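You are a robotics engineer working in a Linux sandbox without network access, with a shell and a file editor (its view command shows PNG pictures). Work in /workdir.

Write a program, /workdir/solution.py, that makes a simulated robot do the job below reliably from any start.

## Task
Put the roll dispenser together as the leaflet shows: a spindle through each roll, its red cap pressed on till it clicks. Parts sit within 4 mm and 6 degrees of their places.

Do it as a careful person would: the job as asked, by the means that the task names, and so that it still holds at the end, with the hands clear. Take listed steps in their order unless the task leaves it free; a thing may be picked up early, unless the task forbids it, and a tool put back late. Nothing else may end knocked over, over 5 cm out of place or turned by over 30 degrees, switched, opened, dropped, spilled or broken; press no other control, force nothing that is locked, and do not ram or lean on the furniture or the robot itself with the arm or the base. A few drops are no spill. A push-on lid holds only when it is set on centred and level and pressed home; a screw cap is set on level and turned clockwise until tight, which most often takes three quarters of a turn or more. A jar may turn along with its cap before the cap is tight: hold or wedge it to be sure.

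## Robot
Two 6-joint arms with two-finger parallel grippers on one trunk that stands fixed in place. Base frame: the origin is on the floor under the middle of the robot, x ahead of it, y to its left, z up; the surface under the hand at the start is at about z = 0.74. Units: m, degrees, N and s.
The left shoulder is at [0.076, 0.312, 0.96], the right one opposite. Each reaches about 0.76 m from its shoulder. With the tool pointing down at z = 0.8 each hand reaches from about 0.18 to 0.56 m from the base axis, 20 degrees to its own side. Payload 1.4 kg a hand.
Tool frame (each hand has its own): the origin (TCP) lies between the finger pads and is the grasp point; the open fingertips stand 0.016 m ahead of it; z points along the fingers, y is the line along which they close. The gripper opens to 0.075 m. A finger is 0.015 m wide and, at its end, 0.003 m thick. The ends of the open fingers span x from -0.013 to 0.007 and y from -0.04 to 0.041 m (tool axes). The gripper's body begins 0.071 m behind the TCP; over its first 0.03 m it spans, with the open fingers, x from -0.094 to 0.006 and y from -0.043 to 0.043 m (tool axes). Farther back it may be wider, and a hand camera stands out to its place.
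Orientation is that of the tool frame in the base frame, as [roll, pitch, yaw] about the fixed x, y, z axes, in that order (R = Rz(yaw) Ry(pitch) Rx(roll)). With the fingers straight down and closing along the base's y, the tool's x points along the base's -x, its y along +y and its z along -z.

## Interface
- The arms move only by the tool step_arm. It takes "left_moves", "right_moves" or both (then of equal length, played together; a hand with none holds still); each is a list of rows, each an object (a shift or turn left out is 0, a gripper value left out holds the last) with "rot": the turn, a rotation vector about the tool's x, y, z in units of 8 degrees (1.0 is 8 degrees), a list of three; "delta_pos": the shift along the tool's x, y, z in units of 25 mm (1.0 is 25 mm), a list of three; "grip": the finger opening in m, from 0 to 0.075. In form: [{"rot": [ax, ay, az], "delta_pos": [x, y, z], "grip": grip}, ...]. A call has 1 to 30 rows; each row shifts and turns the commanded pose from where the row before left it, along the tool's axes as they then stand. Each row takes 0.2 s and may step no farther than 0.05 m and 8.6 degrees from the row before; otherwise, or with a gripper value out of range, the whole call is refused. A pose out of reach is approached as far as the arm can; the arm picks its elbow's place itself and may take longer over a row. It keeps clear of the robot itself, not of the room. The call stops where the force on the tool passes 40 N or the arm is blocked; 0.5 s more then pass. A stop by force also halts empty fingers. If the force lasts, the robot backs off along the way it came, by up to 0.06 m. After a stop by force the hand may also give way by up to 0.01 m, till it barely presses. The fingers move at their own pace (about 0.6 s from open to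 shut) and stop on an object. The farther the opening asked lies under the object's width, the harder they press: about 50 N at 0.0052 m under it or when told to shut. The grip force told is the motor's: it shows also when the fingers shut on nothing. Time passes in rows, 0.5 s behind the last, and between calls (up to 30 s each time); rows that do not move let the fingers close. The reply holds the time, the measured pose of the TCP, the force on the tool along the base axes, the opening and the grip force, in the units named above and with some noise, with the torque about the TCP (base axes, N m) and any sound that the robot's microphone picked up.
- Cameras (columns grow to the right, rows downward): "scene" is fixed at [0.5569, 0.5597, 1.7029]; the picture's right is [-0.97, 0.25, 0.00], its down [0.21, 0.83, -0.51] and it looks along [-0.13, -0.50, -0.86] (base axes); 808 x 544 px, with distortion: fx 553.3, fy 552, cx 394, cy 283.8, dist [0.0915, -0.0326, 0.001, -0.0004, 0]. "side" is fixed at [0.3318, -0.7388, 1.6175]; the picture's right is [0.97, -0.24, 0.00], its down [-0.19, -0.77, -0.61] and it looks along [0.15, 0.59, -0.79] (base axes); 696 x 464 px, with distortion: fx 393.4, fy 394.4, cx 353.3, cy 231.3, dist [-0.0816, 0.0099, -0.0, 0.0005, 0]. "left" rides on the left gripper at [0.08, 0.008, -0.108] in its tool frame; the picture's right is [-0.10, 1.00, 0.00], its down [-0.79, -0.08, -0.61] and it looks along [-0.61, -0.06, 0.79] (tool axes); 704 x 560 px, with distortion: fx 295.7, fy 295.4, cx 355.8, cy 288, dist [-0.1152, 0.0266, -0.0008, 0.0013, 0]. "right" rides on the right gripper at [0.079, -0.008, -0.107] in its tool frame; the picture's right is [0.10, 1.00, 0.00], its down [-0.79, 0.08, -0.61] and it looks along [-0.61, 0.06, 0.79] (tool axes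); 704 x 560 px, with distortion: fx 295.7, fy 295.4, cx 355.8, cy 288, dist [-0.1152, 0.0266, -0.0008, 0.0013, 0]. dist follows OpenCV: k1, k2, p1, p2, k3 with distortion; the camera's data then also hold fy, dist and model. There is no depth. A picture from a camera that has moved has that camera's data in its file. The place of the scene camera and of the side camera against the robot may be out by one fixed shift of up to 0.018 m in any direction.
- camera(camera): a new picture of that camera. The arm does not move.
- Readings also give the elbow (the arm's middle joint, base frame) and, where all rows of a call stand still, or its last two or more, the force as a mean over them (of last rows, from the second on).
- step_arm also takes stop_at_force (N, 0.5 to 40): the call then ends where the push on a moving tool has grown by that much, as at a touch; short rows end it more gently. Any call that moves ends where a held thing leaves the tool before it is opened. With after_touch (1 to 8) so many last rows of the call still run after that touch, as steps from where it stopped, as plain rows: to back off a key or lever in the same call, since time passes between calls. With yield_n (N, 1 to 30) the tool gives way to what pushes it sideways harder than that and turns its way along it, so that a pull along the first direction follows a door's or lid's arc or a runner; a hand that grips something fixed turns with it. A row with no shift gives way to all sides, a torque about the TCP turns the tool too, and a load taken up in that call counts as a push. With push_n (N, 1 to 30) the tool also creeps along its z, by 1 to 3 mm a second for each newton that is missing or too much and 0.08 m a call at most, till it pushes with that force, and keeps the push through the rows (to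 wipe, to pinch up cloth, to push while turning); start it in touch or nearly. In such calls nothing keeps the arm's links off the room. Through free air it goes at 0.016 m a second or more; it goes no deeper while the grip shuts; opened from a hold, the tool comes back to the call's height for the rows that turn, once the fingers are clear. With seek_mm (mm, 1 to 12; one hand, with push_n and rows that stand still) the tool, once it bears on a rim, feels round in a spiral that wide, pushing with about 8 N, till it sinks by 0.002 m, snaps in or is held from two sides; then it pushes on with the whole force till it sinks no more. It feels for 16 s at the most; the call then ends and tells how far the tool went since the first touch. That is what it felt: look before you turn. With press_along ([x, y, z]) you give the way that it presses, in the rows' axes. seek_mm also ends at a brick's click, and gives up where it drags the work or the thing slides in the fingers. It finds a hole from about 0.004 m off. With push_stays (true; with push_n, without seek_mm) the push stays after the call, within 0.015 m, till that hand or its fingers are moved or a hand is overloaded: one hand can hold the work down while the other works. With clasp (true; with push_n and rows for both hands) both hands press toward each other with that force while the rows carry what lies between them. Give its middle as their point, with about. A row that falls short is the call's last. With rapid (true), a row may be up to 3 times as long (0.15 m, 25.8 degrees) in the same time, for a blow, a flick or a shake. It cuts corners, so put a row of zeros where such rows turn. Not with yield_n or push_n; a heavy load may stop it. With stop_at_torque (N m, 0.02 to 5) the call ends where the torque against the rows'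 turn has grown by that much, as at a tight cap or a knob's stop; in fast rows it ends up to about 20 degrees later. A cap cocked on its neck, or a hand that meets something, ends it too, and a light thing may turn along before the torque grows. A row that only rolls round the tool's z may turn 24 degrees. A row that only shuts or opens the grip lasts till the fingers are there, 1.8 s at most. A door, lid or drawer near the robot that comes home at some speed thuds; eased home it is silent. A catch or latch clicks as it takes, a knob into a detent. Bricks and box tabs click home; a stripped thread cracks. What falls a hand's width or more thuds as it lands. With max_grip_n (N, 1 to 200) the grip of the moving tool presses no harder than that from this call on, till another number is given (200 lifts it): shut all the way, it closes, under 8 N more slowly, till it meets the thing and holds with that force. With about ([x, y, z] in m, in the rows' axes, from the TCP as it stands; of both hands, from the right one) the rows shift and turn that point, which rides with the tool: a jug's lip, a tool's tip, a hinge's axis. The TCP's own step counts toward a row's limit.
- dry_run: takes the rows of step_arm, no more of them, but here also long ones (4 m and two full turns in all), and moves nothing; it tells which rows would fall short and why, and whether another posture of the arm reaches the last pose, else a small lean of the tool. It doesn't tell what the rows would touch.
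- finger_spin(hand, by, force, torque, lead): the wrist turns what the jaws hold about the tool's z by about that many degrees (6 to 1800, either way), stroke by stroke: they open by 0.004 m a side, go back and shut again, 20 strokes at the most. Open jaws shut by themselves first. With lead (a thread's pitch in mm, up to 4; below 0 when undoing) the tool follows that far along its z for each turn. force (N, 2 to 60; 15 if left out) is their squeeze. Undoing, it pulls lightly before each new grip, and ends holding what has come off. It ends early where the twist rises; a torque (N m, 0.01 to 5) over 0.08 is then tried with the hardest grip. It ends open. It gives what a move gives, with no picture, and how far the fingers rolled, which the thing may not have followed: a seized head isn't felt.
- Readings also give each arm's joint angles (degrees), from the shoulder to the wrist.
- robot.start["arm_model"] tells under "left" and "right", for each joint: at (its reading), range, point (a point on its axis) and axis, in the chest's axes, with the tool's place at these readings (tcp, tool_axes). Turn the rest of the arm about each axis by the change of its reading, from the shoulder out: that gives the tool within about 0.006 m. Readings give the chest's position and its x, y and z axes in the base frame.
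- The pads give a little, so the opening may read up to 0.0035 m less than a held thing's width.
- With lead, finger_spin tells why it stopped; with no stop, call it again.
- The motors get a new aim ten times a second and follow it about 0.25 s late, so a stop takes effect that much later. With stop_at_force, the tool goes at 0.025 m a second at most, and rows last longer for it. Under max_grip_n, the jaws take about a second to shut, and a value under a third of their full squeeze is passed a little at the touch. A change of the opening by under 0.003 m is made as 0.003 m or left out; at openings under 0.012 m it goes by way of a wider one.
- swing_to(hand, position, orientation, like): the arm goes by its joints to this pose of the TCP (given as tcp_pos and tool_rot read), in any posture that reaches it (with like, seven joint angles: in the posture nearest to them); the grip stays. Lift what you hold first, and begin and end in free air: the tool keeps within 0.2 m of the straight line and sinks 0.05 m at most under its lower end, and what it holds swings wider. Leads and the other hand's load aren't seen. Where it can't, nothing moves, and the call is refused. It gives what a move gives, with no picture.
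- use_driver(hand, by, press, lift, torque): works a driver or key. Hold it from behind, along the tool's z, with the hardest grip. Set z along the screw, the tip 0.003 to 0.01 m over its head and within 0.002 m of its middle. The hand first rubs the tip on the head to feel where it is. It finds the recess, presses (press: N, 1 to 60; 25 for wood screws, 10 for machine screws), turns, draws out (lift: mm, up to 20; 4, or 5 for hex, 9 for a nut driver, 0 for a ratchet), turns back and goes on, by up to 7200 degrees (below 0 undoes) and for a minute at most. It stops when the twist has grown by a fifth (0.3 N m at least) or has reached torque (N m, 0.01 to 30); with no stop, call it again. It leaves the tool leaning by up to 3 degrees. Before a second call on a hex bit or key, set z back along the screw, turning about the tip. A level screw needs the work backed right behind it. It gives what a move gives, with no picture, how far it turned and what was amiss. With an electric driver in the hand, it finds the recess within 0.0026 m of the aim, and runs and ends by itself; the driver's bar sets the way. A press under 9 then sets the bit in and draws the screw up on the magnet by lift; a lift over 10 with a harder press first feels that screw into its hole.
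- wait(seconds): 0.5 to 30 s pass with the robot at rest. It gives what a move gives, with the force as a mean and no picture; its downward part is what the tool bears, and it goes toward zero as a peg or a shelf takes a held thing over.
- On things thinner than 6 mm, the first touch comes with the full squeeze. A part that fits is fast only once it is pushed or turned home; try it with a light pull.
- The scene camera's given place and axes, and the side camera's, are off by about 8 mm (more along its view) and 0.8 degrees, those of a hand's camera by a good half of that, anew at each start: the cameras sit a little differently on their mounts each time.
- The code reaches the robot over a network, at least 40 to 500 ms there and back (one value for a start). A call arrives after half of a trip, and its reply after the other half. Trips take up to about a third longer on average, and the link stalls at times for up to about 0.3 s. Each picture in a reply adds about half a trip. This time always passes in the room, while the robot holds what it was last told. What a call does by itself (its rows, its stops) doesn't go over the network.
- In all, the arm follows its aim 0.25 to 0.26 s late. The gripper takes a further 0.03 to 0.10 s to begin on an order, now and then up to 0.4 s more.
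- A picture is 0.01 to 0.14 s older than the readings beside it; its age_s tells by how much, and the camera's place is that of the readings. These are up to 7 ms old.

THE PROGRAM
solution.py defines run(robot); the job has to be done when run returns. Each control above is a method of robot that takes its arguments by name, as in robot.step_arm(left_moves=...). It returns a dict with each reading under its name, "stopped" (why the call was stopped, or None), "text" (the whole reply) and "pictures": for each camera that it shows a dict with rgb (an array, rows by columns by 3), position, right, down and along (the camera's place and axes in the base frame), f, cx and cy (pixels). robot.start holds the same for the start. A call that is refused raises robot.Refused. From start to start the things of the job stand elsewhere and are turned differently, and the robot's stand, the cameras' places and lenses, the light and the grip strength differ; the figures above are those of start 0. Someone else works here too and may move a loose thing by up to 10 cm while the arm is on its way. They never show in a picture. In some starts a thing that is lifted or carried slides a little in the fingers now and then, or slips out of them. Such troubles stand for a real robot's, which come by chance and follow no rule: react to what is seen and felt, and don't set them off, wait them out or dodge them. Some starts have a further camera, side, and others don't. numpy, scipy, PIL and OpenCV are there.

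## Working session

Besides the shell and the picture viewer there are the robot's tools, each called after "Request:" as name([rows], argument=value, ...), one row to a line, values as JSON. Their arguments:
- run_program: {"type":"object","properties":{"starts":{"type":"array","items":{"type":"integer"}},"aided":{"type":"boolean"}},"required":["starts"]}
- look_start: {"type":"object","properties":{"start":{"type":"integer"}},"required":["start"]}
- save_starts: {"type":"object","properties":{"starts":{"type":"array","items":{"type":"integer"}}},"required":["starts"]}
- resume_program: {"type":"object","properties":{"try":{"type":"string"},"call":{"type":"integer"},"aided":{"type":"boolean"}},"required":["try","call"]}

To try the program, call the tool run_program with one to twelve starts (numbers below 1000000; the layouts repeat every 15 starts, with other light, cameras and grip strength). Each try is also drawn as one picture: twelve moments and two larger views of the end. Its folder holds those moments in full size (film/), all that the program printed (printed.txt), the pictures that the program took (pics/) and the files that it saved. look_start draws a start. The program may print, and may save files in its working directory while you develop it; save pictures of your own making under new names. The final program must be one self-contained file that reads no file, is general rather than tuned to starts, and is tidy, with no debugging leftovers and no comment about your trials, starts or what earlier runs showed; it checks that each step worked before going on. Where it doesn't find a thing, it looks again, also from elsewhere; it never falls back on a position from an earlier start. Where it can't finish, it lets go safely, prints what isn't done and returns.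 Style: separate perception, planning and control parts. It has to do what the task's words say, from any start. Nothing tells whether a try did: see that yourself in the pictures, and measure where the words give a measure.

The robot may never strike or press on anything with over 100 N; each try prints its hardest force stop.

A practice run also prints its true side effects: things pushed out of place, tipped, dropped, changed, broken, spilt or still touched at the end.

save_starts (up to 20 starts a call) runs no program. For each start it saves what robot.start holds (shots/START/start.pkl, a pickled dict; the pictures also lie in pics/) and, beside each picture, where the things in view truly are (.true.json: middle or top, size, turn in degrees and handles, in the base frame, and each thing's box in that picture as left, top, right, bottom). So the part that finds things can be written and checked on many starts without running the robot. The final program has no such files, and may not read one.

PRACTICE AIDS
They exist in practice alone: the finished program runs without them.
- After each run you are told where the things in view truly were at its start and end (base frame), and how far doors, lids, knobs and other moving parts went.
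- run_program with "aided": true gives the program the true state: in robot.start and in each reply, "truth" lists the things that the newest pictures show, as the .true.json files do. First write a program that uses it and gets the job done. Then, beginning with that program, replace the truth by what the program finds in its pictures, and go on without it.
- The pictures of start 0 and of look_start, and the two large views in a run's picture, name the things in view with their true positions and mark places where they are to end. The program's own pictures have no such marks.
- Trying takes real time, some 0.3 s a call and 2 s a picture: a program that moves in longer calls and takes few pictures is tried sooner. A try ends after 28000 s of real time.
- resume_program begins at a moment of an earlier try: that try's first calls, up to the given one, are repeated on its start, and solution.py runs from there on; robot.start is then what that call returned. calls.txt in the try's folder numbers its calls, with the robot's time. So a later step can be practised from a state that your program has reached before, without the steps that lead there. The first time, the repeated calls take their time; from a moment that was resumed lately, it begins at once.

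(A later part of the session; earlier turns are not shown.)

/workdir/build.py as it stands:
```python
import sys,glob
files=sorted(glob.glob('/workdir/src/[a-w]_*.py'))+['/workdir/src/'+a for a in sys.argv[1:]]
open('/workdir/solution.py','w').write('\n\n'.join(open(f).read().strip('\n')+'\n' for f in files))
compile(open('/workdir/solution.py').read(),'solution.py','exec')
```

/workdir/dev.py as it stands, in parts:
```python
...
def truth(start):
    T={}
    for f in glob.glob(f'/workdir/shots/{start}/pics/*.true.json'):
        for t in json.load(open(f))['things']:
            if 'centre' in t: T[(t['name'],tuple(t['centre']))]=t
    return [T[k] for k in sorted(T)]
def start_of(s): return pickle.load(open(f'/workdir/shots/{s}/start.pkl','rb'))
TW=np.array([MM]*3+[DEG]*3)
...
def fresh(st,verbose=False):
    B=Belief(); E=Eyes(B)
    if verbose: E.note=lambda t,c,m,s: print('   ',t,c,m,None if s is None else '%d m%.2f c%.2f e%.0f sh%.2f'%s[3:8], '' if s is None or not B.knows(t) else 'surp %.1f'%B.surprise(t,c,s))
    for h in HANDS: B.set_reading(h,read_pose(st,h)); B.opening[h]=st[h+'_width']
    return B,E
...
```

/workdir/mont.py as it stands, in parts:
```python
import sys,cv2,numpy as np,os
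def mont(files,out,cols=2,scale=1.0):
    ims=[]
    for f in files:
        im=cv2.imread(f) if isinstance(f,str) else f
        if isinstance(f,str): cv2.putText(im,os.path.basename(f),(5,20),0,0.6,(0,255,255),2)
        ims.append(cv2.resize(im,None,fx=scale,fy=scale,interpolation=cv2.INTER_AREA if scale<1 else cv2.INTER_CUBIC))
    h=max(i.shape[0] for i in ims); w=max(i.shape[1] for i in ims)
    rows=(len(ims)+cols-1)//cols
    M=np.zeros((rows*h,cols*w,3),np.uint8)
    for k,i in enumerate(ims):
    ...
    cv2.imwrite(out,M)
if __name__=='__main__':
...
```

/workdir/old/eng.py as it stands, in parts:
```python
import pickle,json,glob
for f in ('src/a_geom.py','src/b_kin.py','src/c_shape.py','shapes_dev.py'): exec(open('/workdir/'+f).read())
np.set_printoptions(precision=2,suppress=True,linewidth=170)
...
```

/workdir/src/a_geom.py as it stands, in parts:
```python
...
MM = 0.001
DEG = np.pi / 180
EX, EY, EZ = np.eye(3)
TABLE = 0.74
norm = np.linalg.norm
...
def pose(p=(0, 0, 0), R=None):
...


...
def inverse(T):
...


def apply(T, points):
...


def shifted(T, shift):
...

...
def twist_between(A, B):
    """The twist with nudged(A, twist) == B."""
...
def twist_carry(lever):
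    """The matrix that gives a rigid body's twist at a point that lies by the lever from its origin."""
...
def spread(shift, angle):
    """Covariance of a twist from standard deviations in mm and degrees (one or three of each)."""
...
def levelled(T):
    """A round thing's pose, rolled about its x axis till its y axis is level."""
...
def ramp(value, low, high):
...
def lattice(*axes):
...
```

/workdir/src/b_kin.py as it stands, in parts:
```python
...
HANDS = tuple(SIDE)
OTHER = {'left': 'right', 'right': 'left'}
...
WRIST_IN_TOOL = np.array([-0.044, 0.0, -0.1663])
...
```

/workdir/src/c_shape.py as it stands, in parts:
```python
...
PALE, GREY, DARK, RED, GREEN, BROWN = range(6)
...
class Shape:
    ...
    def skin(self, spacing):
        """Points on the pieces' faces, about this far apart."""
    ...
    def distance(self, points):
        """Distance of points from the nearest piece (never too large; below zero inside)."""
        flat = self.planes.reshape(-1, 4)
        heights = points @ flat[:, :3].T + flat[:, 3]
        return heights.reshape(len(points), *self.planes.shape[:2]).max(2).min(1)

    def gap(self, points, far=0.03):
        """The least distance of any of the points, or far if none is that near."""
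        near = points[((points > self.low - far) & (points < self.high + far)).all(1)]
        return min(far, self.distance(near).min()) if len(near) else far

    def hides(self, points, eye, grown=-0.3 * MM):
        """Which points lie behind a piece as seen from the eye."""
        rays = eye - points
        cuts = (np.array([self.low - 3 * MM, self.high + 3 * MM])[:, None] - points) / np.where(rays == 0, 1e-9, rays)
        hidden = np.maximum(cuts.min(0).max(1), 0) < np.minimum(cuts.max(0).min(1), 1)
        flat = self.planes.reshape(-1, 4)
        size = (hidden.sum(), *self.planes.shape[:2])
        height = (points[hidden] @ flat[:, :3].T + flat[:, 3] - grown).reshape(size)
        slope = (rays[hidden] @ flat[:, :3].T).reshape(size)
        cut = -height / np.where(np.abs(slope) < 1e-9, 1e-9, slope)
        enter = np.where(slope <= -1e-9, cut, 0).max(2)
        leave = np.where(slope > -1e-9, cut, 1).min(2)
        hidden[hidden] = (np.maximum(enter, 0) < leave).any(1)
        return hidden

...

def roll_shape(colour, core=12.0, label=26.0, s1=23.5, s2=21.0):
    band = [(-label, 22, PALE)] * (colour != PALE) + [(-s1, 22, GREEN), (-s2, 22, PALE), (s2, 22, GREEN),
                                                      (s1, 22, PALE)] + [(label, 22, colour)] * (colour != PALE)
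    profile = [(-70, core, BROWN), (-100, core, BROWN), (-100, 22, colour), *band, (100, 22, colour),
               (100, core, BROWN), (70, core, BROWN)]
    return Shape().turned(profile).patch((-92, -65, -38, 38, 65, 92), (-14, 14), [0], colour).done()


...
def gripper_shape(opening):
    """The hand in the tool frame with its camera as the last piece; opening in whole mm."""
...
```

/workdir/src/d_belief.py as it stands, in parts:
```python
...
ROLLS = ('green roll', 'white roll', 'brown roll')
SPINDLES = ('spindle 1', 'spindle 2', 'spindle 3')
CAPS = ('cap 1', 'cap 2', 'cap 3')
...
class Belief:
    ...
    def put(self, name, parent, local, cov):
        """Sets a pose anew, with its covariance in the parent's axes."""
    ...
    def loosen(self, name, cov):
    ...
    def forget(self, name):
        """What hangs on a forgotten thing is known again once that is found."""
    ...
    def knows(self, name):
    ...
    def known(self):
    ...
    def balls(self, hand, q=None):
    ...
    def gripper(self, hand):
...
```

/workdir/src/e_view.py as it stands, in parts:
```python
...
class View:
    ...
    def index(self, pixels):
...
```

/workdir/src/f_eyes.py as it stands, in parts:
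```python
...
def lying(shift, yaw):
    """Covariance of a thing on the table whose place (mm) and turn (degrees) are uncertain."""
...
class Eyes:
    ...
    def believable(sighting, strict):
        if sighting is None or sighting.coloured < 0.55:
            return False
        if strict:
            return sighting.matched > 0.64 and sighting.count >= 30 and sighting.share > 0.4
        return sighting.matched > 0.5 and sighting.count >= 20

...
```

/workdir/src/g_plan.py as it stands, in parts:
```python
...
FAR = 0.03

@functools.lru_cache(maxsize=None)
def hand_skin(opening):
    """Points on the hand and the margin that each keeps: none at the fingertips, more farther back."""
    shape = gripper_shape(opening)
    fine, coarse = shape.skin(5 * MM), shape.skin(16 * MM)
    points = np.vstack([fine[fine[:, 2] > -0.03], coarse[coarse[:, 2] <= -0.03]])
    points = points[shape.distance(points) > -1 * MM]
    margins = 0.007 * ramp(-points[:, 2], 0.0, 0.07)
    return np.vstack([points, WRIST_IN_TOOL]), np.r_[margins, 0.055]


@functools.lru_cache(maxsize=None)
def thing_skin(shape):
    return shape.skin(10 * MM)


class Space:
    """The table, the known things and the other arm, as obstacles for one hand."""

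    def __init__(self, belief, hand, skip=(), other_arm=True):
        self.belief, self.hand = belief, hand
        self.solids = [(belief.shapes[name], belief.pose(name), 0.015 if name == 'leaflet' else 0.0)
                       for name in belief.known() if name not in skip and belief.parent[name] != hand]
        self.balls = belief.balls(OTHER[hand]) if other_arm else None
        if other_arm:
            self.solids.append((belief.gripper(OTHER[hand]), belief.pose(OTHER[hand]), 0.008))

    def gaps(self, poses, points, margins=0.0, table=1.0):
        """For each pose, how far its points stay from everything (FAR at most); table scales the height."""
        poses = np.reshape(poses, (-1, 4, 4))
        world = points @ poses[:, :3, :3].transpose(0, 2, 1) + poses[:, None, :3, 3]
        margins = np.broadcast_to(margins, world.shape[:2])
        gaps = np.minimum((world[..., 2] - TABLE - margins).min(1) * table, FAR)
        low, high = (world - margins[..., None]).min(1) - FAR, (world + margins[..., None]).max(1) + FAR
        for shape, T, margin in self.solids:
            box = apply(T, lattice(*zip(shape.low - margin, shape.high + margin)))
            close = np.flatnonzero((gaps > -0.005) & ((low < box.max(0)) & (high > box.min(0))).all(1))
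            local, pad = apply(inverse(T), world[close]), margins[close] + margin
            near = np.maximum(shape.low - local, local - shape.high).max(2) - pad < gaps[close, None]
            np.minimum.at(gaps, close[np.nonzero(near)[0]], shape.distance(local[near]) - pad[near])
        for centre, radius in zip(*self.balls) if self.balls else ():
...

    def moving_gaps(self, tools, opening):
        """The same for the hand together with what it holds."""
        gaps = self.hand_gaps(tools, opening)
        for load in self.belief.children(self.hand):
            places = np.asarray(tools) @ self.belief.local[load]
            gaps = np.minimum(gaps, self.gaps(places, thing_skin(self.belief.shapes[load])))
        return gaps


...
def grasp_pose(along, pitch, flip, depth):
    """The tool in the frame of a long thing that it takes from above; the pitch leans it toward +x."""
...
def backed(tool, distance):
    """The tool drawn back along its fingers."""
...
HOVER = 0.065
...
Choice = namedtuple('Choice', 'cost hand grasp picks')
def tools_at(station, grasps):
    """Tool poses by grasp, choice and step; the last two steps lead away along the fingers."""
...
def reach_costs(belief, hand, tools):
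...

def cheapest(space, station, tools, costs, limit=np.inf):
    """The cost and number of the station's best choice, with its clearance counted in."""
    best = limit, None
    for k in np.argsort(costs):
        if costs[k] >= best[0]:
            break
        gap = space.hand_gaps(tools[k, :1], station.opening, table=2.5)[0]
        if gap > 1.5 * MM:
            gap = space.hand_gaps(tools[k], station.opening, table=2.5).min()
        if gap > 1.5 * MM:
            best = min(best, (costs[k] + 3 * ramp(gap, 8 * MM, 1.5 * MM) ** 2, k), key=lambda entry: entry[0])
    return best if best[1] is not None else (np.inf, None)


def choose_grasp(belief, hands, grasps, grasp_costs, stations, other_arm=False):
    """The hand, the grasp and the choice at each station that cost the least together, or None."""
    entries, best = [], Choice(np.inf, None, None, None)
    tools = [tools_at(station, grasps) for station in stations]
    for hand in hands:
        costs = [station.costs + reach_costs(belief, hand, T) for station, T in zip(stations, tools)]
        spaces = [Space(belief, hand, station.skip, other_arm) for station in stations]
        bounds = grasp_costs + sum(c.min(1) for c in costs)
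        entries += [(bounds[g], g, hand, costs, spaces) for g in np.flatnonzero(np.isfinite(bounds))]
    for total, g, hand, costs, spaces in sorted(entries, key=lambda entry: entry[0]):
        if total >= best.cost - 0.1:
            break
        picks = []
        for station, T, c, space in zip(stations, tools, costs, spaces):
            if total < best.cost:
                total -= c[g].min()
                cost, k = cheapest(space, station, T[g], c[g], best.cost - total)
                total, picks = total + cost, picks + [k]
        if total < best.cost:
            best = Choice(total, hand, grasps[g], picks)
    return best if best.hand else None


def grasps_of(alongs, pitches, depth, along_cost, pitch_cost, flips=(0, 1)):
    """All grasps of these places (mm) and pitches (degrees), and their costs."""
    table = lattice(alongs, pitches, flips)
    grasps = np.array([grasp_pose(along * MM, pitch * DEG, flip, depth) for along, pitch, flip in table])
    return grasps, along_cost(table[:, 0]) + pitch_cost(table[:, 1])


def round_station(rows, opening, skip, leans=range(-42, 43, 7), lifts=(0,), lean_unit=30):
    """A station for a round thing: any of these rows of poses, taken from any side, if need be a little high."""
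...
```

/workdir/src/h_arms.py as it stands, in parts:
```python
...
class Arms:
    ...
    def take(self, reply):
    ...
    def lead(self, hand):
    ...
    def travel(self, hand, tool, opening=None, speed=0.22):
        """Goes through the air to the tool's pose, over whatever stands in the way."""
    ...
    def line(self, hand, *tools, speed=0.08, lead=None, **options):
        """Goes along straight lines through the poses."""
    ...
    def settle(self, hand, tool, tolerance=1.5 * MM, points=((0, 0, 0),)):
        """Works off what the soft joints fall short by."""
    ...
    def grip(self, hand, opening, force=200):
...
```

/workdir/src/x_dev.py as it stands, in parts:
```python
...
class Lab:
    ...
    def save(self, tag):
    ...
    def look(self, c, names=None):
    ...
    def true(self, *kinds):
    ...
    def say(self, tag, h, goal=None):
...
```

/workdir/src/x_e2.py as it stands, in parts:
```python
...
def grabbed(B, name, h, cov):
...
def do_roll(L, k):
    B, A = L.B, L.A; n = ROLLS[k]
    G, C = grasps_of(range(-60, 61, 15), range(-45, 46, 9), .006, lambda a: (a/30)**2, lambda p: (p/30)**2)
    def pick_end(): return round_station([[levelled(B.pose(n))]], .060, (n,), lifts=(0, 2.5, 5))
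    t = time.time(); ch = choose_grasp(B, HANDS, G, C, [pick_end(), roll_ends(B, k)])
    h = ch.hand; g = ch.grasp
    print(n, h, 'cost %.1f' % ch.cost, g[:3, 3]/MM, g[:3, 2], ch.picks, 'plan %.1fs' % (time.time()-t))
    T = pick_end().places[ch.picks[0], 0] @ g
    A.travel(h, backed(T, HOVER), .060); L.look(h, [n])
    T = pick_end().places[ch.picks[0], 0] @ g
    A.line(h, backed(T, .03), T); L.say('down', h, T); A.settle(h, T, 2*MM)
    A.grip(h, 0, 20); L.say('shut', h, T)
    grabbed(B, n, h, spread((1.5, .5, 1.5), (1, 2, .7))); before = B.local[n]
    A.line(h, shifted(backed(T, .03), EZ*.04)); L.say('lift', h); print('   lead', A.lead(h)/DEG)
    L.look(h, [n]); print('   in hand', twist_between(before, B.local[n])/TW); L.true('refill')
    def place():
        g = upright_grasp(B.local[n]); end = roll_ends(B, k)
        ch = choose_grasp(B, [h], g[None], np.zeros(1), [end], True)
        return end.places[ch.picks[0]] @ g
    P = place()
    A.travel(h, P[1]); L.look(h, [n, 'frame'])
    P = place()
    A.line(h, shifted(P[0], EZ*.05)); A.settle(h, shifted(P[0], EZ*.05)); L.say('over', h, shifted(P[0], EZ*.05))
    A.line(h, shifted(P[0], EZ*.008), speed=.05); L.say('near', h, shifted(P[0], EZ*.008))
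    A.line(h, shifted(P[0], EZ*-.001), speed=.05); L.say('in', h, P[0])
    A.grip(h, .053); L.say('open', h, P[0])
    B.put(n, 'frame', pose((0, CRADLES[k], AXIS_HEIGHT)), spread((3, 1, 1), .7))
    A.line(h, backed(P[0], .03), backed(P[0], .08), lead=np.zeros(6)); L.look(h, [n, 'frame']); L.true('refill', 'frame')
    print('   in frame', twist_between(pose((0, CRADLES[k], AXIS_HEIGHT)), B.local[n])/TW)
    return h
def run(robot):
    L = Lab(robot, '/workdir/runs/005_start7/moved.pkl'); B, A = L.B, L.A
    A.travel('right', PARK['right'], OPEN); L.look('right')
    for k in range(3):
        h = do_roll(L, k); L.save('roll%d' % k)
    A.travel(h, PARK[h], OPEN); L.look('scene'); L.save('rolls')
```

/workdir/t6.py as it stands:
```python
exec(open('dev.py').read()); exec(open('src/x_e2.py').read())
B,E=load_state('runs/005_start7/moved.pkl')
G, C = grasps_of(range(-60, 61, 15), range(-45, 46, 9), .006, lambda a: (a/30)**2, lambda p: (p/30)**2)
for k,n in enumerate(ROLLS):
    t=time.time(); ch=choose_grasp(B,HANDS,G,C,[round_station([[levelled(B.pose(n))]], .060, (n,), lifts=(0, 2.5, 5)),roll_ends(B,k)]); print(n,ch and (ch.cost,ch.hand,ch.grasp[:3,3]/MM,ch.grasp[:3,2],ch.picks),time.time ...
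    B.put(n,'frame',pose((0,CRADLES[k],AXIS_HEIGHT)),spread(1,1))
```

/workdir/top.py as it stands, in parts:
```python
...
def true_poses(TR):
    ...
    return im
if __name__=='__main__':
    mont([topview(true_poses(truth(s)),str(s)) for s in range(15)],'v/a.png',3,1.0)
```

View /workdir/v/a.png

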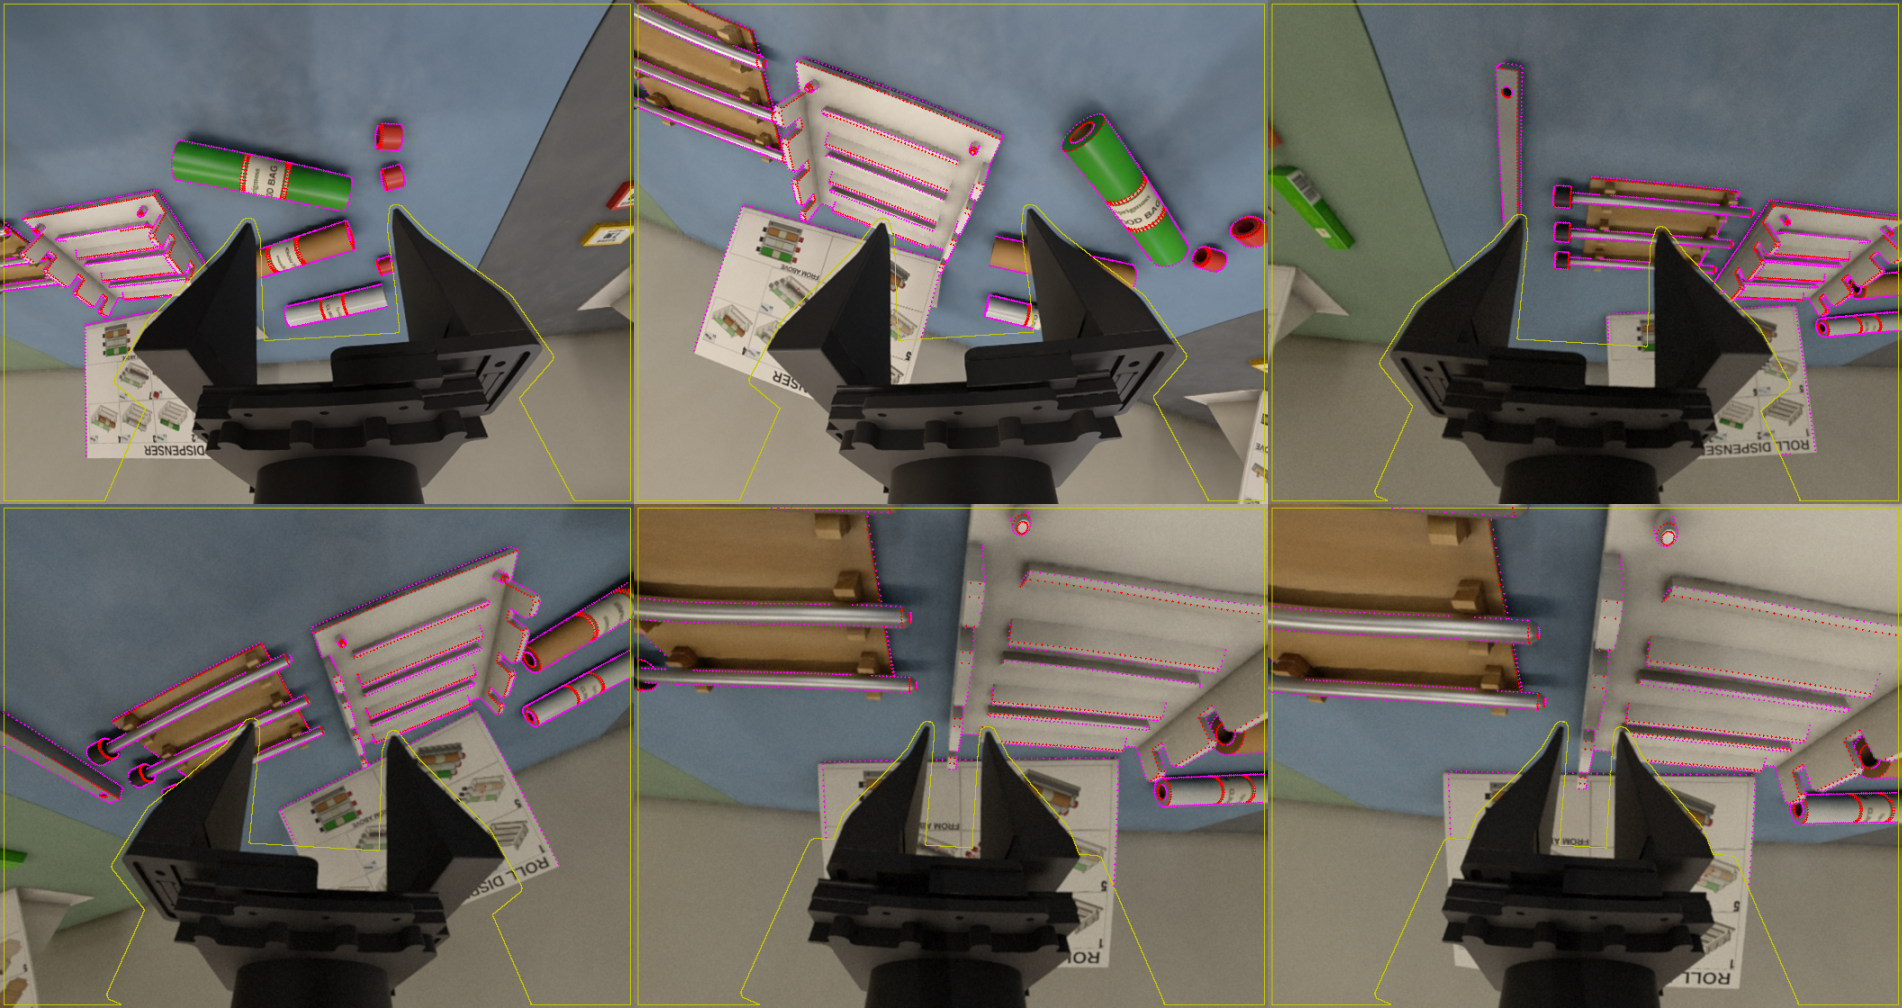

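```bash
cd /workdir; python3 - <<'EOF'
s=open('src/g_plan.py').read()
a=s.index('@functools.lru_cache(maxsize=None)\ndef hand_skin'); b=s.index('    def moving_gaps')
s=s[:a]+'''@functools.lru_cache(maxsize=None)
def hand_skin():
    """Points on the shut hand, the way that each goes as it opens, and the margin that each keeps."""
    shape = gripper_shape(20)
    fine, coarse = shape.skin(5 * MM), shape.skin(16 * MM)
    points = np.vstack([fine[fine[:, 2] > -0.025], coarse[coarse[:, 2] <= -0.025]])
    points = np.vstack([points[shape.distance(points) > -1 * MM], WRIST_IN_TOOL])
    way = np.outer(np.sign(points[:, 1]) * (points[:, 2] > -0.06), EY / 2)
    return points - 0.02 * way, way, np.r_[0.007 * ramp(-points[:-1, 2], 0.0, 0.07), 0.055]


@functools.lru_cache(maxsize=None)
def thing_skin(shape):
    return shape.skin(0.016 if min(shape.high - shape.low) > 0.05 else 0.01)


class Space:
    """The table, the known things and the other arm, as obstacles for one hand."""

    def __init__(self, belief, hand, skip=(), other_arm=True):
        self.belief, self.hand = belief, hand
        solids = [(belief.shapes[name], belief.pose(name), 0.015 if name == 'leaflet' else 0.0)
                  for name in belief.known() if name not in skip and belief.parent[name] != hand]
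        self.balls = belief.balls(OTHER[hand]) if other_arm else None
        if other_arm:
            solids.append((belief.gripper(OTHER[hand]), belief.pose(OTHER[hand]), 0.008))
        self.solids = [(shape, inverse(T), margin) for shape, T, margin in solids]
        boxes = np.reshape([apply(T, lattice(*zip(s.low - margin, s.high + margin))) for s, T, margin in solids], (-1, 8, 3))
        self.lows, self.highs = boxes.min(1), boxes.max(1)

    def gaps(self, poses, points, margins=0.0, table=1.0, far=FAR):
        """For each pose, how far its points stay from everything (far at most); table scales the height."""
        poses = np.reshape(poses, (-1, 4, 4))
        world = poses[:, :3, :3] @ points.T + poses[:, :3, 3:]
        margins = np.broadcast_to(margins, len(points))
        gaps = np.minimum((world[:, 2] - TABLE - margins).min(1) * table, far)
        low, high = world - margins - far, world + margins + far
        overlap = (low.min((0, 2)) < self.highs) & (high.max((0, 2)) > self.lows)
        for k in np.flatnonzero(overlap.all(1)):
            shape, back, margin = self.solids[k]
            near = ((low < self.highs[k, :, None]) & (high > self.lows[k, :, None])).all(1) & (gaps[:, None] > 0)
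            which, point = np.nonzero(near)
            if len(which):
                np.minimum.at(gaps, which, shape.distance(apply(back, world[which, :, point])) - margins[point] - margin)
        if self.balls:
            centres, radii = self.balls
            for k in np.flatnonzero(norm(np.clip(centres, low.min((0, 2)), high.max((0, 2))) - centres, axis=1) < radii):
                gaps = np.minimum(gaps, (norm(world - centres[k, :, None], axis=1) - margins).min(1) - radii[k] - 0.01)
        return gaps

    def hand_gaps(self, tools, opening, table=1.0, far=FAR):
        points, way, margins = hand_skin()
        return self.gaps(tools, points + opening * way, margins, table, far)

'''+s[b:]
a=s.index('def cheapest'); b=s.index('def grasps_of')
s=s[:a]+'''def cheapest(space, station, tools, costs, limit=np.inf):
    """The cost and number of the station's best choice, with its clearance counted in."""
    best, order = (np.inf, None), np.argsort(costs)
    for batch in np.split(order, range(6, len(order), 6)):
        batch = batch[costs[batch] < min(limit, best[0] - 0.5)]
        if not len(batch):
            break
        gaps = space.hand_gaps(tools[batch, 0], station.opening, 2.5, 0.008)
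        for k, gap in sorted(zip(batch, gaps), key=lambda entry: costs[entry[0]] + narrowness(entry[1])):
            if costs[k] + narrowness(gap) < min(limit, best[0]):
                gap = min(gap, space.hand_gaps(tools[k, 1:], station.opening, 2.5, 0.008).min())
                best = min(best, (costs[k] + narrowness(gap), k), key=lambda entry: entry[0])
    return best


def narrowness(gap):
    return 3 * ramp(gap, 6.5 * MM, 1.5 * MM) ** 2 if gap > 1.5 * MM else np.inf


def choose_grasp(belief, hands, grasps, grasp_costs, stations, other_arm=False, enough=8):
    """The hand, the grasp and the choice at each station that cost the least together, or None."""
    entries, best = [], Choice(np.inf, None, None, None)
    tools = [tools_at(station, grasps) for station in stations]
    for hand in hands:
        costs = [station.costs + reach_costs(belief, hand, T) for station, T in zip(stations, tools)]
        spaces = [Space(belief, hand, station.skip, other_arm) for station in stations]
        bounds = grasp_costs + sum(c.min(1) for c in costs)
        entries += [(bounds[g], g, hand, costs, spaces) for g in np.flatnonzero(np.isfinite(bounds))]
    for total, g, hand, costs, spaces in sorted(entries, key=lambda entry: entry[0])[:80]:
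        enough -= best.hand is not None
        if total >= best.cost - 0.1 or enough < 0:
            break
        picks = []
        for station, T, c, space in zip(stations, tools, costs, spaces):
            if total < best.cost:
                total -= c[g].min()
                cost, k = cheapest(space, station, T[g], c[g], best.cost - total)
                total, picks = total + cost, picks + [k]
        if total < best.cost:
            best = Choice(total, hand, grasps[g], picks)
    return best if best.hand else None


'''+s[b:]
open('src/g_plan.py','w').write(s)
s=open('src/c_shape.py').read()
s=s.replace('''def roll_shape(colour, core=12.0, label=26.0, s1=23.5, s2=21.0):
    band = [(-label, 22, PALE)] * (colour != PALE) + [(-s1, 22, GREEN), (-s2, 22, PALE), (s2, 22, GREEN),
                                                      (s1, 22, PALE)] + [(label, 22, colour)] * (colour != PALE)
    profile = [(-70, core, BROWN), (-100, core, BROWN), (-100, 22, colour), *band, (100, 22, colour),
               (100, core, BROWN), (70, core, BROWN)]''','''def roll_shape(colour, core=12.0, label=26.0, s1=23.5, s2=21.0):
    rim = GREY if colour == PALE else colour
    band = [(-label, 22, GREY)] * (colour != PALE) + [(-s1, 22, GREEN), (-s2, 22, GREY), (s2, 22, GREEN),
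                                                      (s1, 22, GREY)] + [(label, 22, rim)] * (colour != PALE)
    profile = [(-70, core, BROWN), (-100, core, BROWN), (-100, 22, rim), *band, (100, 22, rim),
               (100, core, BROWN), (70, core, BROWN)]''')
s=s.replace('''        flat = self.planes.reshape(-1, 4)
        heights = points @ flat[:, :3].T + flat[:, 3]
        return heights.reshape(len(points), *self.planes.shape[:2]).max(2).min(1)''','''        flat = self.planes.reshape(-1, 4)
        heights = flat[:, :3] @ points.T + flat[:, 3:]
        return heights.reshape(*self.planes.shape[:2], len(points)).max(1).min(0)''')
a=s.index('    def gap(self'); b=s.index('    def hides')
s=s[:a]+s[b:]
open('src/c_shape.py','w').write(s)
s=open('src/f_eyes.py').read()
s=s.replace("if sighting is None or sighting.coloured < 0.55:","if sighting is None or sighting.coloured < (0.35 if sighting.matched > 0.8 else 0.55):")
open('src/f_eyes.py','w').write(s)
EOF
python3 t7.py 005 16 'white roll' | tail -8; sed -i "s/^for k,n in enumerate(ROLLS):/B.put('white roll',None,flat_pose(.72,.352,.762,105*DEG),lying(5,3))\nfor k,n in enumerate(ROLLS):/" t6.py; python3 t6.py
```

```text
    white roll camera right False 254 m0.83 c0.67 e178 sh0.91 surp 1.2
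8 right 0.7s []
    white roll camera right False 257 m0.85 c0.54 e179 sh0.91 surp 1.4
10 right 0.6s []
    white roll camera right False 233 m0.82 c0.50 e148 sh0.83 surp 1.2
12 right 1.1s []
    white roll camera right False 212 m0.83 c0.48 e136 sh0.75 surp 1.9
14 right 0.7s []
green roll (np.float64(2.762403203143074), 'left', array([-1.85,  0.  ,  5.71]), array([ 0.31,  0.  , -0.95]), [np.int64(18), np.int64(6)]) 0.289689302444458
white roll None 0.1341702938079834
brown roll (np.float64(2.9275035325016816), 'left', array([0.94, 0.  , 5.93]), array([-0.16,  0.  , -0.99]), [np.int64(18), np.int64(6)]) 0.15408086776733398
```

```bash
cd /workdir; cat > t6.py <<'EOF'
exec(open('top.py').read().split("if __name__")[0])
def desc(ch,st,lean=range(-42,43,7),lifts=(0,)):
    if ch is None: return 'NONE'
    g=ch.grasp; a=(g[:3,3]+g[:3,2]*0)[0]/MM; tb=lattice(lean,lifts)[ch.picks[0]]
    return '%s a%d p%d f%d l%d u%d c%.1f'%(ch.hand[0],a,np.degrees(np.arcsin(-g[0,2])),g[1,1]<0,*tb,ch.cost)
G, C = grasps_of(range(-75, 76, 15), range(-45, 46, 9), .006, lambda a: (a/30)**2, lambda p: (p/30)**2)
GC, CC = grasps_of([-2], range(-36, 37, 6), .005, lambda a: 0*a, lambda p: (p/30)**2)
GS, CS = grasps_of([122], range(-45, 46, 9), .003, lambda a: 0*a, lambda p: (p/30)**2)
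GB, CB = grasps_of(range(-100,101,20), range(-45, 46, 9), .009, lambda a: (a/30)**2, lambda p: (p/30)**2)
for s in range(15):
    B,E=fresh(start_of(s))
    for n,T in true_poses(truth(s)).items(): B.put(n,None,T,lying(1,1))
    out=[]
    for n in ROLLS:
        lf=(0,3,6,9,12); st=round_station([[levelled(B.pose(n))]], .058, (n,), lifts=lf); out.append(desc(choose_grasp(B,HANDS,G,C,[st]),st,lifts=lf)); B.forget(n)
    print(s,'rolls',' | '.join(out)); out=[]
    for n in CAPS:
        if not B.knows(n): continue
        lf=(0,2,4,6,8); st=round_station([[levelled(B.pose(n))]], .040, (n,), lifts=lf); out.append(desc(choose_grasp(B,['left'],GC,CC,[st]),st,lifts=lf))
    print('   caps',' | '.join(out)); out=[]
    for n in SPINDLES:
        st=round_station([[levelled(B.pose(n))]], .042, (n,)); out.append(desc(choose_grasp(B,['right'],GS,CS,[st]),st))
    for n in SPINDLES: B.forget(n)
    st=round_station([[B.pose('bar')]], .040, ('bar',),leans=[0]); 
    print('   spin',' | '.join(out),'   bar',desc(choose_grasp(B,['right'],GB,CB,[st]),st,[0]))
EOF
python3 t6.py
```

```text
0 rolls r a-2 p-26 f0 l0 u0 c0.8 | l a-4 p-45 f0 l-7 u0 c2.4 | l a0 p0 f0 l0 u0 c0.0
   caps l a-2 p0 f1 l0 u0 c0.0 | l a-2 p0 f0 l0 u0 c0.0 | l a-1 p6 f0 l0 u0 c0.1
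   spin r a122 p0 f0 l0 u0 c0.0 | r a122 p0 f0 l0 u0 c0.0 | r a122 p0 f1 l0 u0 c0.0    bar r a1 p9 f1 l0 u0 c0.1
1 rolls l a0 p0 f0 l7 u0 c0.1 | l a0 p0 f0 l0 u0 c0.0 | l a0 p0 f1 l0 u0 c0.0
   caps l a-2 p0 f1 l0 u0 c0.0 | l a0 p18 f1 l0 u2 c0.6 | l a0 p36 f1 l0 u2 c1.9
   spin r a122 p0 f0 l0 u0 c0.0 | r a122 p0 f0 l0 u0 c0.0 | r a122 p0 f0 l0 u0 c0.0    bar r a0 p0 f0 l0 u0 c0.0
2 rolls l a0 p0 f1 l0 u0 c0.0 | l a0 p0 f1 l14 u0 c0.2 | l a0 p0 f0 l0 u0 c0.0
   caps l a-2 p0 f0 l0 u0 c0.0 | l a-2 p0 f0 l0 u0 c0.0 | l a-2 p0 f1 l0 u0 c0.0
   spin r a122 p0 f0 l0 u0 c0.0 | r a122 p0 f0 l0 u0 c0.0 | r a122 p0 f1 l0 u0 c0.0    bar NONE
3 rolls l a0 p0 f1 l0 u0 c0.0 | l a-19 p-45 f0 l0 u0 c2.5 | l a0 p0 f0 l0 u0 c0.0
   caps l a-2 p0 f1 l0 u0 c0.0 | l a-2 p0 f0 l0 u0 c0.0 | l a0 p18 f0 l7 u4 c2.1
   spin r a122 p0 f0 l0 u0 c0.0 | r a122 p0 f0 l0 u0 c0.0 | r a122 p0 f1 l0 u0 c0.0    bar NONE
4 rolls r a0 p0 f1 l0 u0 c0.0 | l a-34 p-45 f0 l7 u0 c3.4 | r a0 p9 f1 l7 u0 c0.1
   caps l a-2 p0 f0 l0 u0 c0.0 | l a-2 p0 f0 l0 u0 c0.0 | l a-2 p0 f0 l0 u0 c0.0
   spin r a121 p-9 f0 l7 u0 c0.1 | r a121 p-18 f0 l7 u0 c0.4 | r a121 p-18 f1 l7 u0 c2.1    bar r a0 p0 f0 l0 u0 c0.0
5 rolls l a0 p0 f1 l0 u0 c0.0 | r a15 p9 f0 l14 u6 c4.9 | r a0 p0 f0 l7 u0 c0.1
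   caps l a-2 p0 f0 l0 u0 c0.0 | l a-2 p0 f0 l0 u0 c0.0 | l a-2 p0 f1 l7 u2 c0.4
   spin r a122 p0 f0 l0 u0 c0.0 | r a122 p0 f0 l0 u0 c0.0 | r a122 p0 f1 l0 u0 c0.0    bar NONE
6 rolls l a0 p0 f0 l0 u0 c0.0 | l a-1 p-18 f1 l21 u3 c1.7 | l a0 p0 f0 l0 u0 c0.0
   caps l a-2 p0 f1 l0 u0 c0.0 | l a-2 p0 f1 l0 u0 c0.0 | l a-2 p0 f0 l7 u2 c0.4
   spin r a122 p0 f0 l0 u0 c0.0 | r a122 p0 f0 l0 u0 c0.0 | r a122 p0 f0 l0 u0 c0.0    bar NONE
7 rolls l a0 p0 f0 l0 u0 c0.0 | l a0 p0 f0 l-35 u6 c4.3 | l a0 p0 f1 l0 u0 c0.0
   caps l a-2 p0 f1 l0 u0 c0.0 | l a-2 p0 f0 l0 u0 c0.0 | l a-2 p0 f1 l14 u4 c1.7
   spin r a122 p0 f0 l0 u0 c0.0 | r a122 p0 f0 l0 u0 c0.0 | r a122 p0 f0 l7 u0 c0.1    bar r a0 p0 f0 l0 u0 c0.0
8 rolls l a0 p0 f0 l0 u0 c0.0 | l a-17 p-26 f0 l14 u0 c1.3 | l a0 p0 f1 l0 u0 c0.0
   caps l a-2 p0 f0 l0 u0 c0.0 | l a-2 p0 f0 l0 u0 c0.0 | l a0 p24 f1 l0 u2 c0.9
   spin r a122 p0 f1 l0 u0 c0.0 | r a122 p0 f1 l0 u0 c0.0 | r a122 p0 f1 l0 u0 c0.0    bar r a-4 p-26 f0 l0 u0 c1.0
9 rolls l a0 p0 f1 l0 u0 c0.0 | l a0 p9 f0 l14 u0 c0.9 | l a0 p9 f0 l7 u0 c0.2
   caps l a-2 p0 f0 l0 u0 c0.0 | l a-2 p0 f0 l0 u0 c0.0 | l a0 p18 f1 l0 u2 c0.6
   spin r a122 p0 f0 l0 u0 c0.0 | r a122 p0 f0 l7 u0 c0.1 | r a122 p0 f0 l14 u0 c0.2    bar r a0 p0 f1 l0 u0 c0.0
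10 rolls l a0 p0 f0 l0 u0 c0.0 | l a63 p36 f1 l-7 u3 c6.1 | l a0 p0 f0 l0 u0 c0.0
   caps l a-2 p0 f1 l0 u0 c0.0 | l a0 p36 f1 l21 u8 c6.7 | l a0 p36 f1 l14 u6 c3.9
   spin r a122 p0 f1 l0 u0 c0.0 | r a122 p0 f1 l0 u0 c0.0 | r a122 p0 f1 l0 u0 c0.0    bar r a-22 p-18 f0 l0 u0 c0.8
11 rolls r a0 p0 f0 l0 u0 c0.0 | l a0 p9 f0 l-14 u0 c0.5 | l a0 p0 f0 l0 u0 c0.0
   caps l a-2 p0 f0 l0 u0 c0.0 | l a-2 p0 f0 l0 u0 c0.0 | l a-2 p0 f0 l0 u0 c0.0
   spin r a121 p-9 f0 l7 u0 c0.1 | r a121 p-18 f1 l7 u0 c0.8 | r a120 p-26 f1 l14 u0 c3.5    bar r a6 p45 f1 l0 u0 c2.8
12 rolls l a0 p0 f1 l0 u0 c0.0 | l a0 p9 f0 l-21 u3 c1.9 | l a0 p0 f0 l0 u0 c0.0
   caps l a-2 p0 f1 l0 u0 c0.0 | l a-2 p0 f1 l0 u0 c0.0 | l a-2 p0 f0 l7 u2 c0.4
   spin r a122 p0 f0 l0 u0 c0.0 | r a122 p0 f0 l7 u0 c0.1 | r a121 p-9 f1 l7 u0 c0.1    bar r a-1 p-9 f0 l0 u0 c0.1
13 rolls l a0 p0 f0 l0 u0 c0.0 | l a0 p-9 f0 l21 u3 c1.1 | l a0 p0 f0 l7 u0 c0.1
   caps l a-2 p0 f1 l0 u0 c0.0 | l a-2 p0 f0 l0 u0 c0.0 | l a-1 p6 f1 l0 u0 c0.1
   spin r a122 p0 f0 l0 u0 c0.0 | r a122 p0 f0 l0 u0 c0.0 | r a122 p0 f0 l7 u0 c0.1    bar r a-25 p-36 f0 l0 u0 c2.4
14 rolls r a0 p0 f0 l0 u0 c0.0 | l a0 p0 f0 l35 u6 c4.3 | l a0 p0 f1 l0 u0 c0.0
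   caps l a-2 p0 f0 l0 u0 c0.0 | l a-2 p0 f0 l0 u0 c0.0 | l a-2 p0 f0 l0 u0 c0.0
   spin r a121 p-18 f0 l0 u0 c0.4 | r a121 p-18 f0 l7 u0 c0.4 | r a120 p-26 f0 l7 u0 c0.9    bar NONE
```

```bash
cd /workdir; python3 - <<'EOF'
s=open('src/x_e2.py').read()
s=s.replace("round_station([[levelled(B.pose(n))]], .060, (n,), lifts=(0, 2.5, 5))","round_station([[levelled(B.pose(n))]], .058, (n,), lifts=(0, 3, 6, 9))").replace("HOVER), .060)","HOVER), .058)")
s=s.replace("OPEN); L.look('right')","OPEN); L.look('right'); L.look('scene')")
s+='''    try: spindle_test(L)
    except Trouble as e: print('TROUBLE', e)
def spindle_test(L):
    B, A = L.B, L.A; h = 'right'
    n = min([s for s in SPINDLES if B.knows(s)], key=lambda s: B.pose(s)[0, 3])
    g = grasp_pose(.122, 15*DEG, 0, .003)
    A.travel(h, backed(levelled(B.pose(n)) @ g, HOVER), .044); L.look(h)
    T = levelled(B.pose(n)) @ g
    A.line(h, backed(T, .03), T); L.say('down', h, T); A.settle(h, T, 1.5*MM); L.save('atspindle')
    A.grip(h, 0); L.say('shut', h, T)
    grabbed(B, n, h, spread((1.5, .5, 1.5), (1, 2, .7))); before = B.local[n]
    B.loosen(n, twist_carry(before[:3, 3]) @ spread(0, (0, 4, 0)) @ twist_carry(before[:3, 3]).T)
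    A.line(h, shifted(T, EZ*.06), speed=.05); L.say('lift', h, shifted(T, EZ*.06)); print('   lead', A.lead(h)/DEG)
    for c in (h, 'scene', h):
        L.look(c, [n]); print('   in hand', twist_between(before, B.local[n])/TW); L.true('spindle')
        A.take(L.robot.wait(seconds=2))
    L.save('holding')
'''
open('src/x_e2.py','w').write(s)
EOF
python3 build.py x_dev.py x_e2.py; python3 - <<'EOF'
exec(open('/workdir/dev.py').read())
print(grasp_pose(.122,15*DEG,0,.003))
EOF
```

```text
[[-0.97  0.   -0.26  0.12]
 [ 0.    1.    0.    0.  ]
 [ 0.26  0.   -0.97  0.  ]
 [ 0.    0.    0.    1.  ]]
```

Request:
resume_program(try="005_start7", call=30, aided=true)

```text
start 7: the program crashed; ended at 145 s after 43 calls; force stops 0; side effects: dp paper is still touched; picture: runs/006_start7/film.png
truly, at the start (base frame, m): dispenser frame middle [0.534, 0.027, 0.769], turned -89.0 degrees; baking paper refill middle [0.553, 0.294, 0.762], turned -73.0 degrees; cling film refill middle [0.713, 0.355, 0.762], turned 105.0 degrees; food bag refill middle [0.419, 0.291, 0.762], turned -111.0 degrees; spindle middle [0.45, -0.252, 0.761], turned 2.0 degrees; spindle middle [0.51, -0.25, 0.761], turned 2.0 degrees; spindle middle [0.57, -0.248, 0.761], turned 2.0 degrees; guide bar middle [0.426, -0.439, 0.751], turned -4.0 degrees; end cap middle [0.39, 0.435, 0.754], turned -7.0 degrees; end cap middle [0.443, 0.444, 0.754], turned 10.0 degrees; end cap middle [0.611, 0.448, 0.754], turned 16.0 degrees; spindle rest middle [0.509, -0.239, 0.752], turned -88.0 degrees
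truly, at the end (base frame, m): dispenser frame middle [0.414, 0.04, 0.769], turned -89.0 degrees; baking paper refill middle [0.551, 0.297, 0.827], turned -73.0 degrees; cling film refill middle [0.43, 0.042, 0.776], turned -89.0 degrees; food bag refill middle [0.49, 0.043, 0.776], turned 91.0 degrees; spindle middle [0.45, -0.252, 0.761], turned 2.0 degrees; spindle middle [0.51, -0.25, 0.761], turned 2.0 degrees; spindle middle [0.57, -0.248, 0.761], turned 2.0 degrees; guide bar middle [0.426, -0.439, 0.751], turned -4.0 degrees; end cap middle [0.39, 0.435, 0.754], turned -7.0 degrees; end cap middle [0.443, 0.444, 0.754], turned 10.0 degrees; end cap middle [0.611, 0.448, 0.754], turned 16.0 degrees; spindle rest middle [0.509, -0.239, 0.752], turned -88.0 degrees; foil sample middle [0.348, -0.749, 0.751], turned -2.0 degrees; leaflet middle [0.813, -0.044, 0.873], turned -79.0 degrees
  0.2 -0.  -0.  -0.  -0. ]  ("left joints allow a turn about the tool's z of", [60.0, -180.0])
near left t125.0 F [0.3, -0.1, -0.5] M [-0.03, 0.0, 0.01] w43.7 17.6 [-1.1  0.2 -0.3  0.2  0.1 -0.1]  ("left joints allow a turn about the tool's z of", [60.0, -180.0])
in left t126.0 F [-2.0, 1.5, 4.5] M [0.06, -0.03, 0.04] w43.7 17.7 [-0.7  0.4  0.5  0.2  0.2 -0.1]  ("left joints allow a turn about the tool's z of", [60.0, -180.0])
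open left t126.9 F [-2.0, 2.2, 0.2] M [0.01, 0.0, 0.02] w53.7 0.1 [-0.9  0.8 -1.6  0.3  0.4 -0.3]  ("left joints allow a turn about the tool's z of", [60.0, -180.0])
  look left 35 white:6,-4,-1/0 frame:6,-2,0/0 
    true dispenser frame [0.414, 0.04, 0.769] -89.0 0 [0.74, 0.798]
    true baking paper refill [0.553, 0.294, 0.762] -73.0 0 [0.74, 0.784]
    true cling film refill [0.43, 0.042, 0.776] -89.0 45 [0.745, 0.807]
    true food bag refill [0.49, 0.043, 0.776] 91.0 2 [0.754, 0.799]
   in frame [-0.2 -0.3 -0.4  0.   0.5  0.3]
SAVED roll1 after call 35 t 128.8
brown roll left cost 2.9 [0.9 0.  5.9] [-0.2  0.  -1. ] [np.int64(24), np.int64(6)] plan 0.3s
  look left 37 brown:9,-3,0/-1 
down left t138.5 F [-1.3, 0.5, 0.2] M [-0.02, 0.0, 0.0] w57.8 0.1 [ 1.8 -0.7  3.7 -0.   0.2  0.2]  ("left joints allow a turn about the tool's z of", [220.0, -20.0])
shut left t142.5 F [0.3, -0.4, -1.2] M [0.0, -0.03, -0.03] w43.7 17.3 [-0.1  0.3 -0.3  0.1 -0.   0.1]  ("left joints allow a turn about the tool's z of", [220.0, -20.0])
lift left t144.4 F [0.2, -0.4, -3.0] M [-0.02, -0.01, 0.01] w43.7 18.2   ("left joints allow a turn about the tool's z of", [60.0, -20.0])
   lead [-0.1 -0.6  0.5 -0.5 -0.1 -0. ]
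  look left 43 brown:8,0,-1/-1 
   in hand [-3.  -0.3  0.5 -0.   1.2  0.1]
    true baking paper refill [0.551, 0.297, 0.827] -73.0 0 [0.804, 0.849]
    true cling film refill [0.43, 0.042, 0.776] -89.0 45 [0.745, 0.807]
    true food bag refill [0.49, 0.043, 0.776] 91.0 2 [0.754, 0.799]
Traceback (most recent call last):
  File "solution.py", line 1387, in run
    h = do_roll(L, k); L.save('roll%d' % k)
  File "solution.py", line 1372, in do_roll
    P = place()
  File "solution.py", line 1371, in place
    return end.places[ch.picks[0]] @ g
                      ^^^^^^^^
AttributeError: 'NoneType' object has no attribute 'picks'
```

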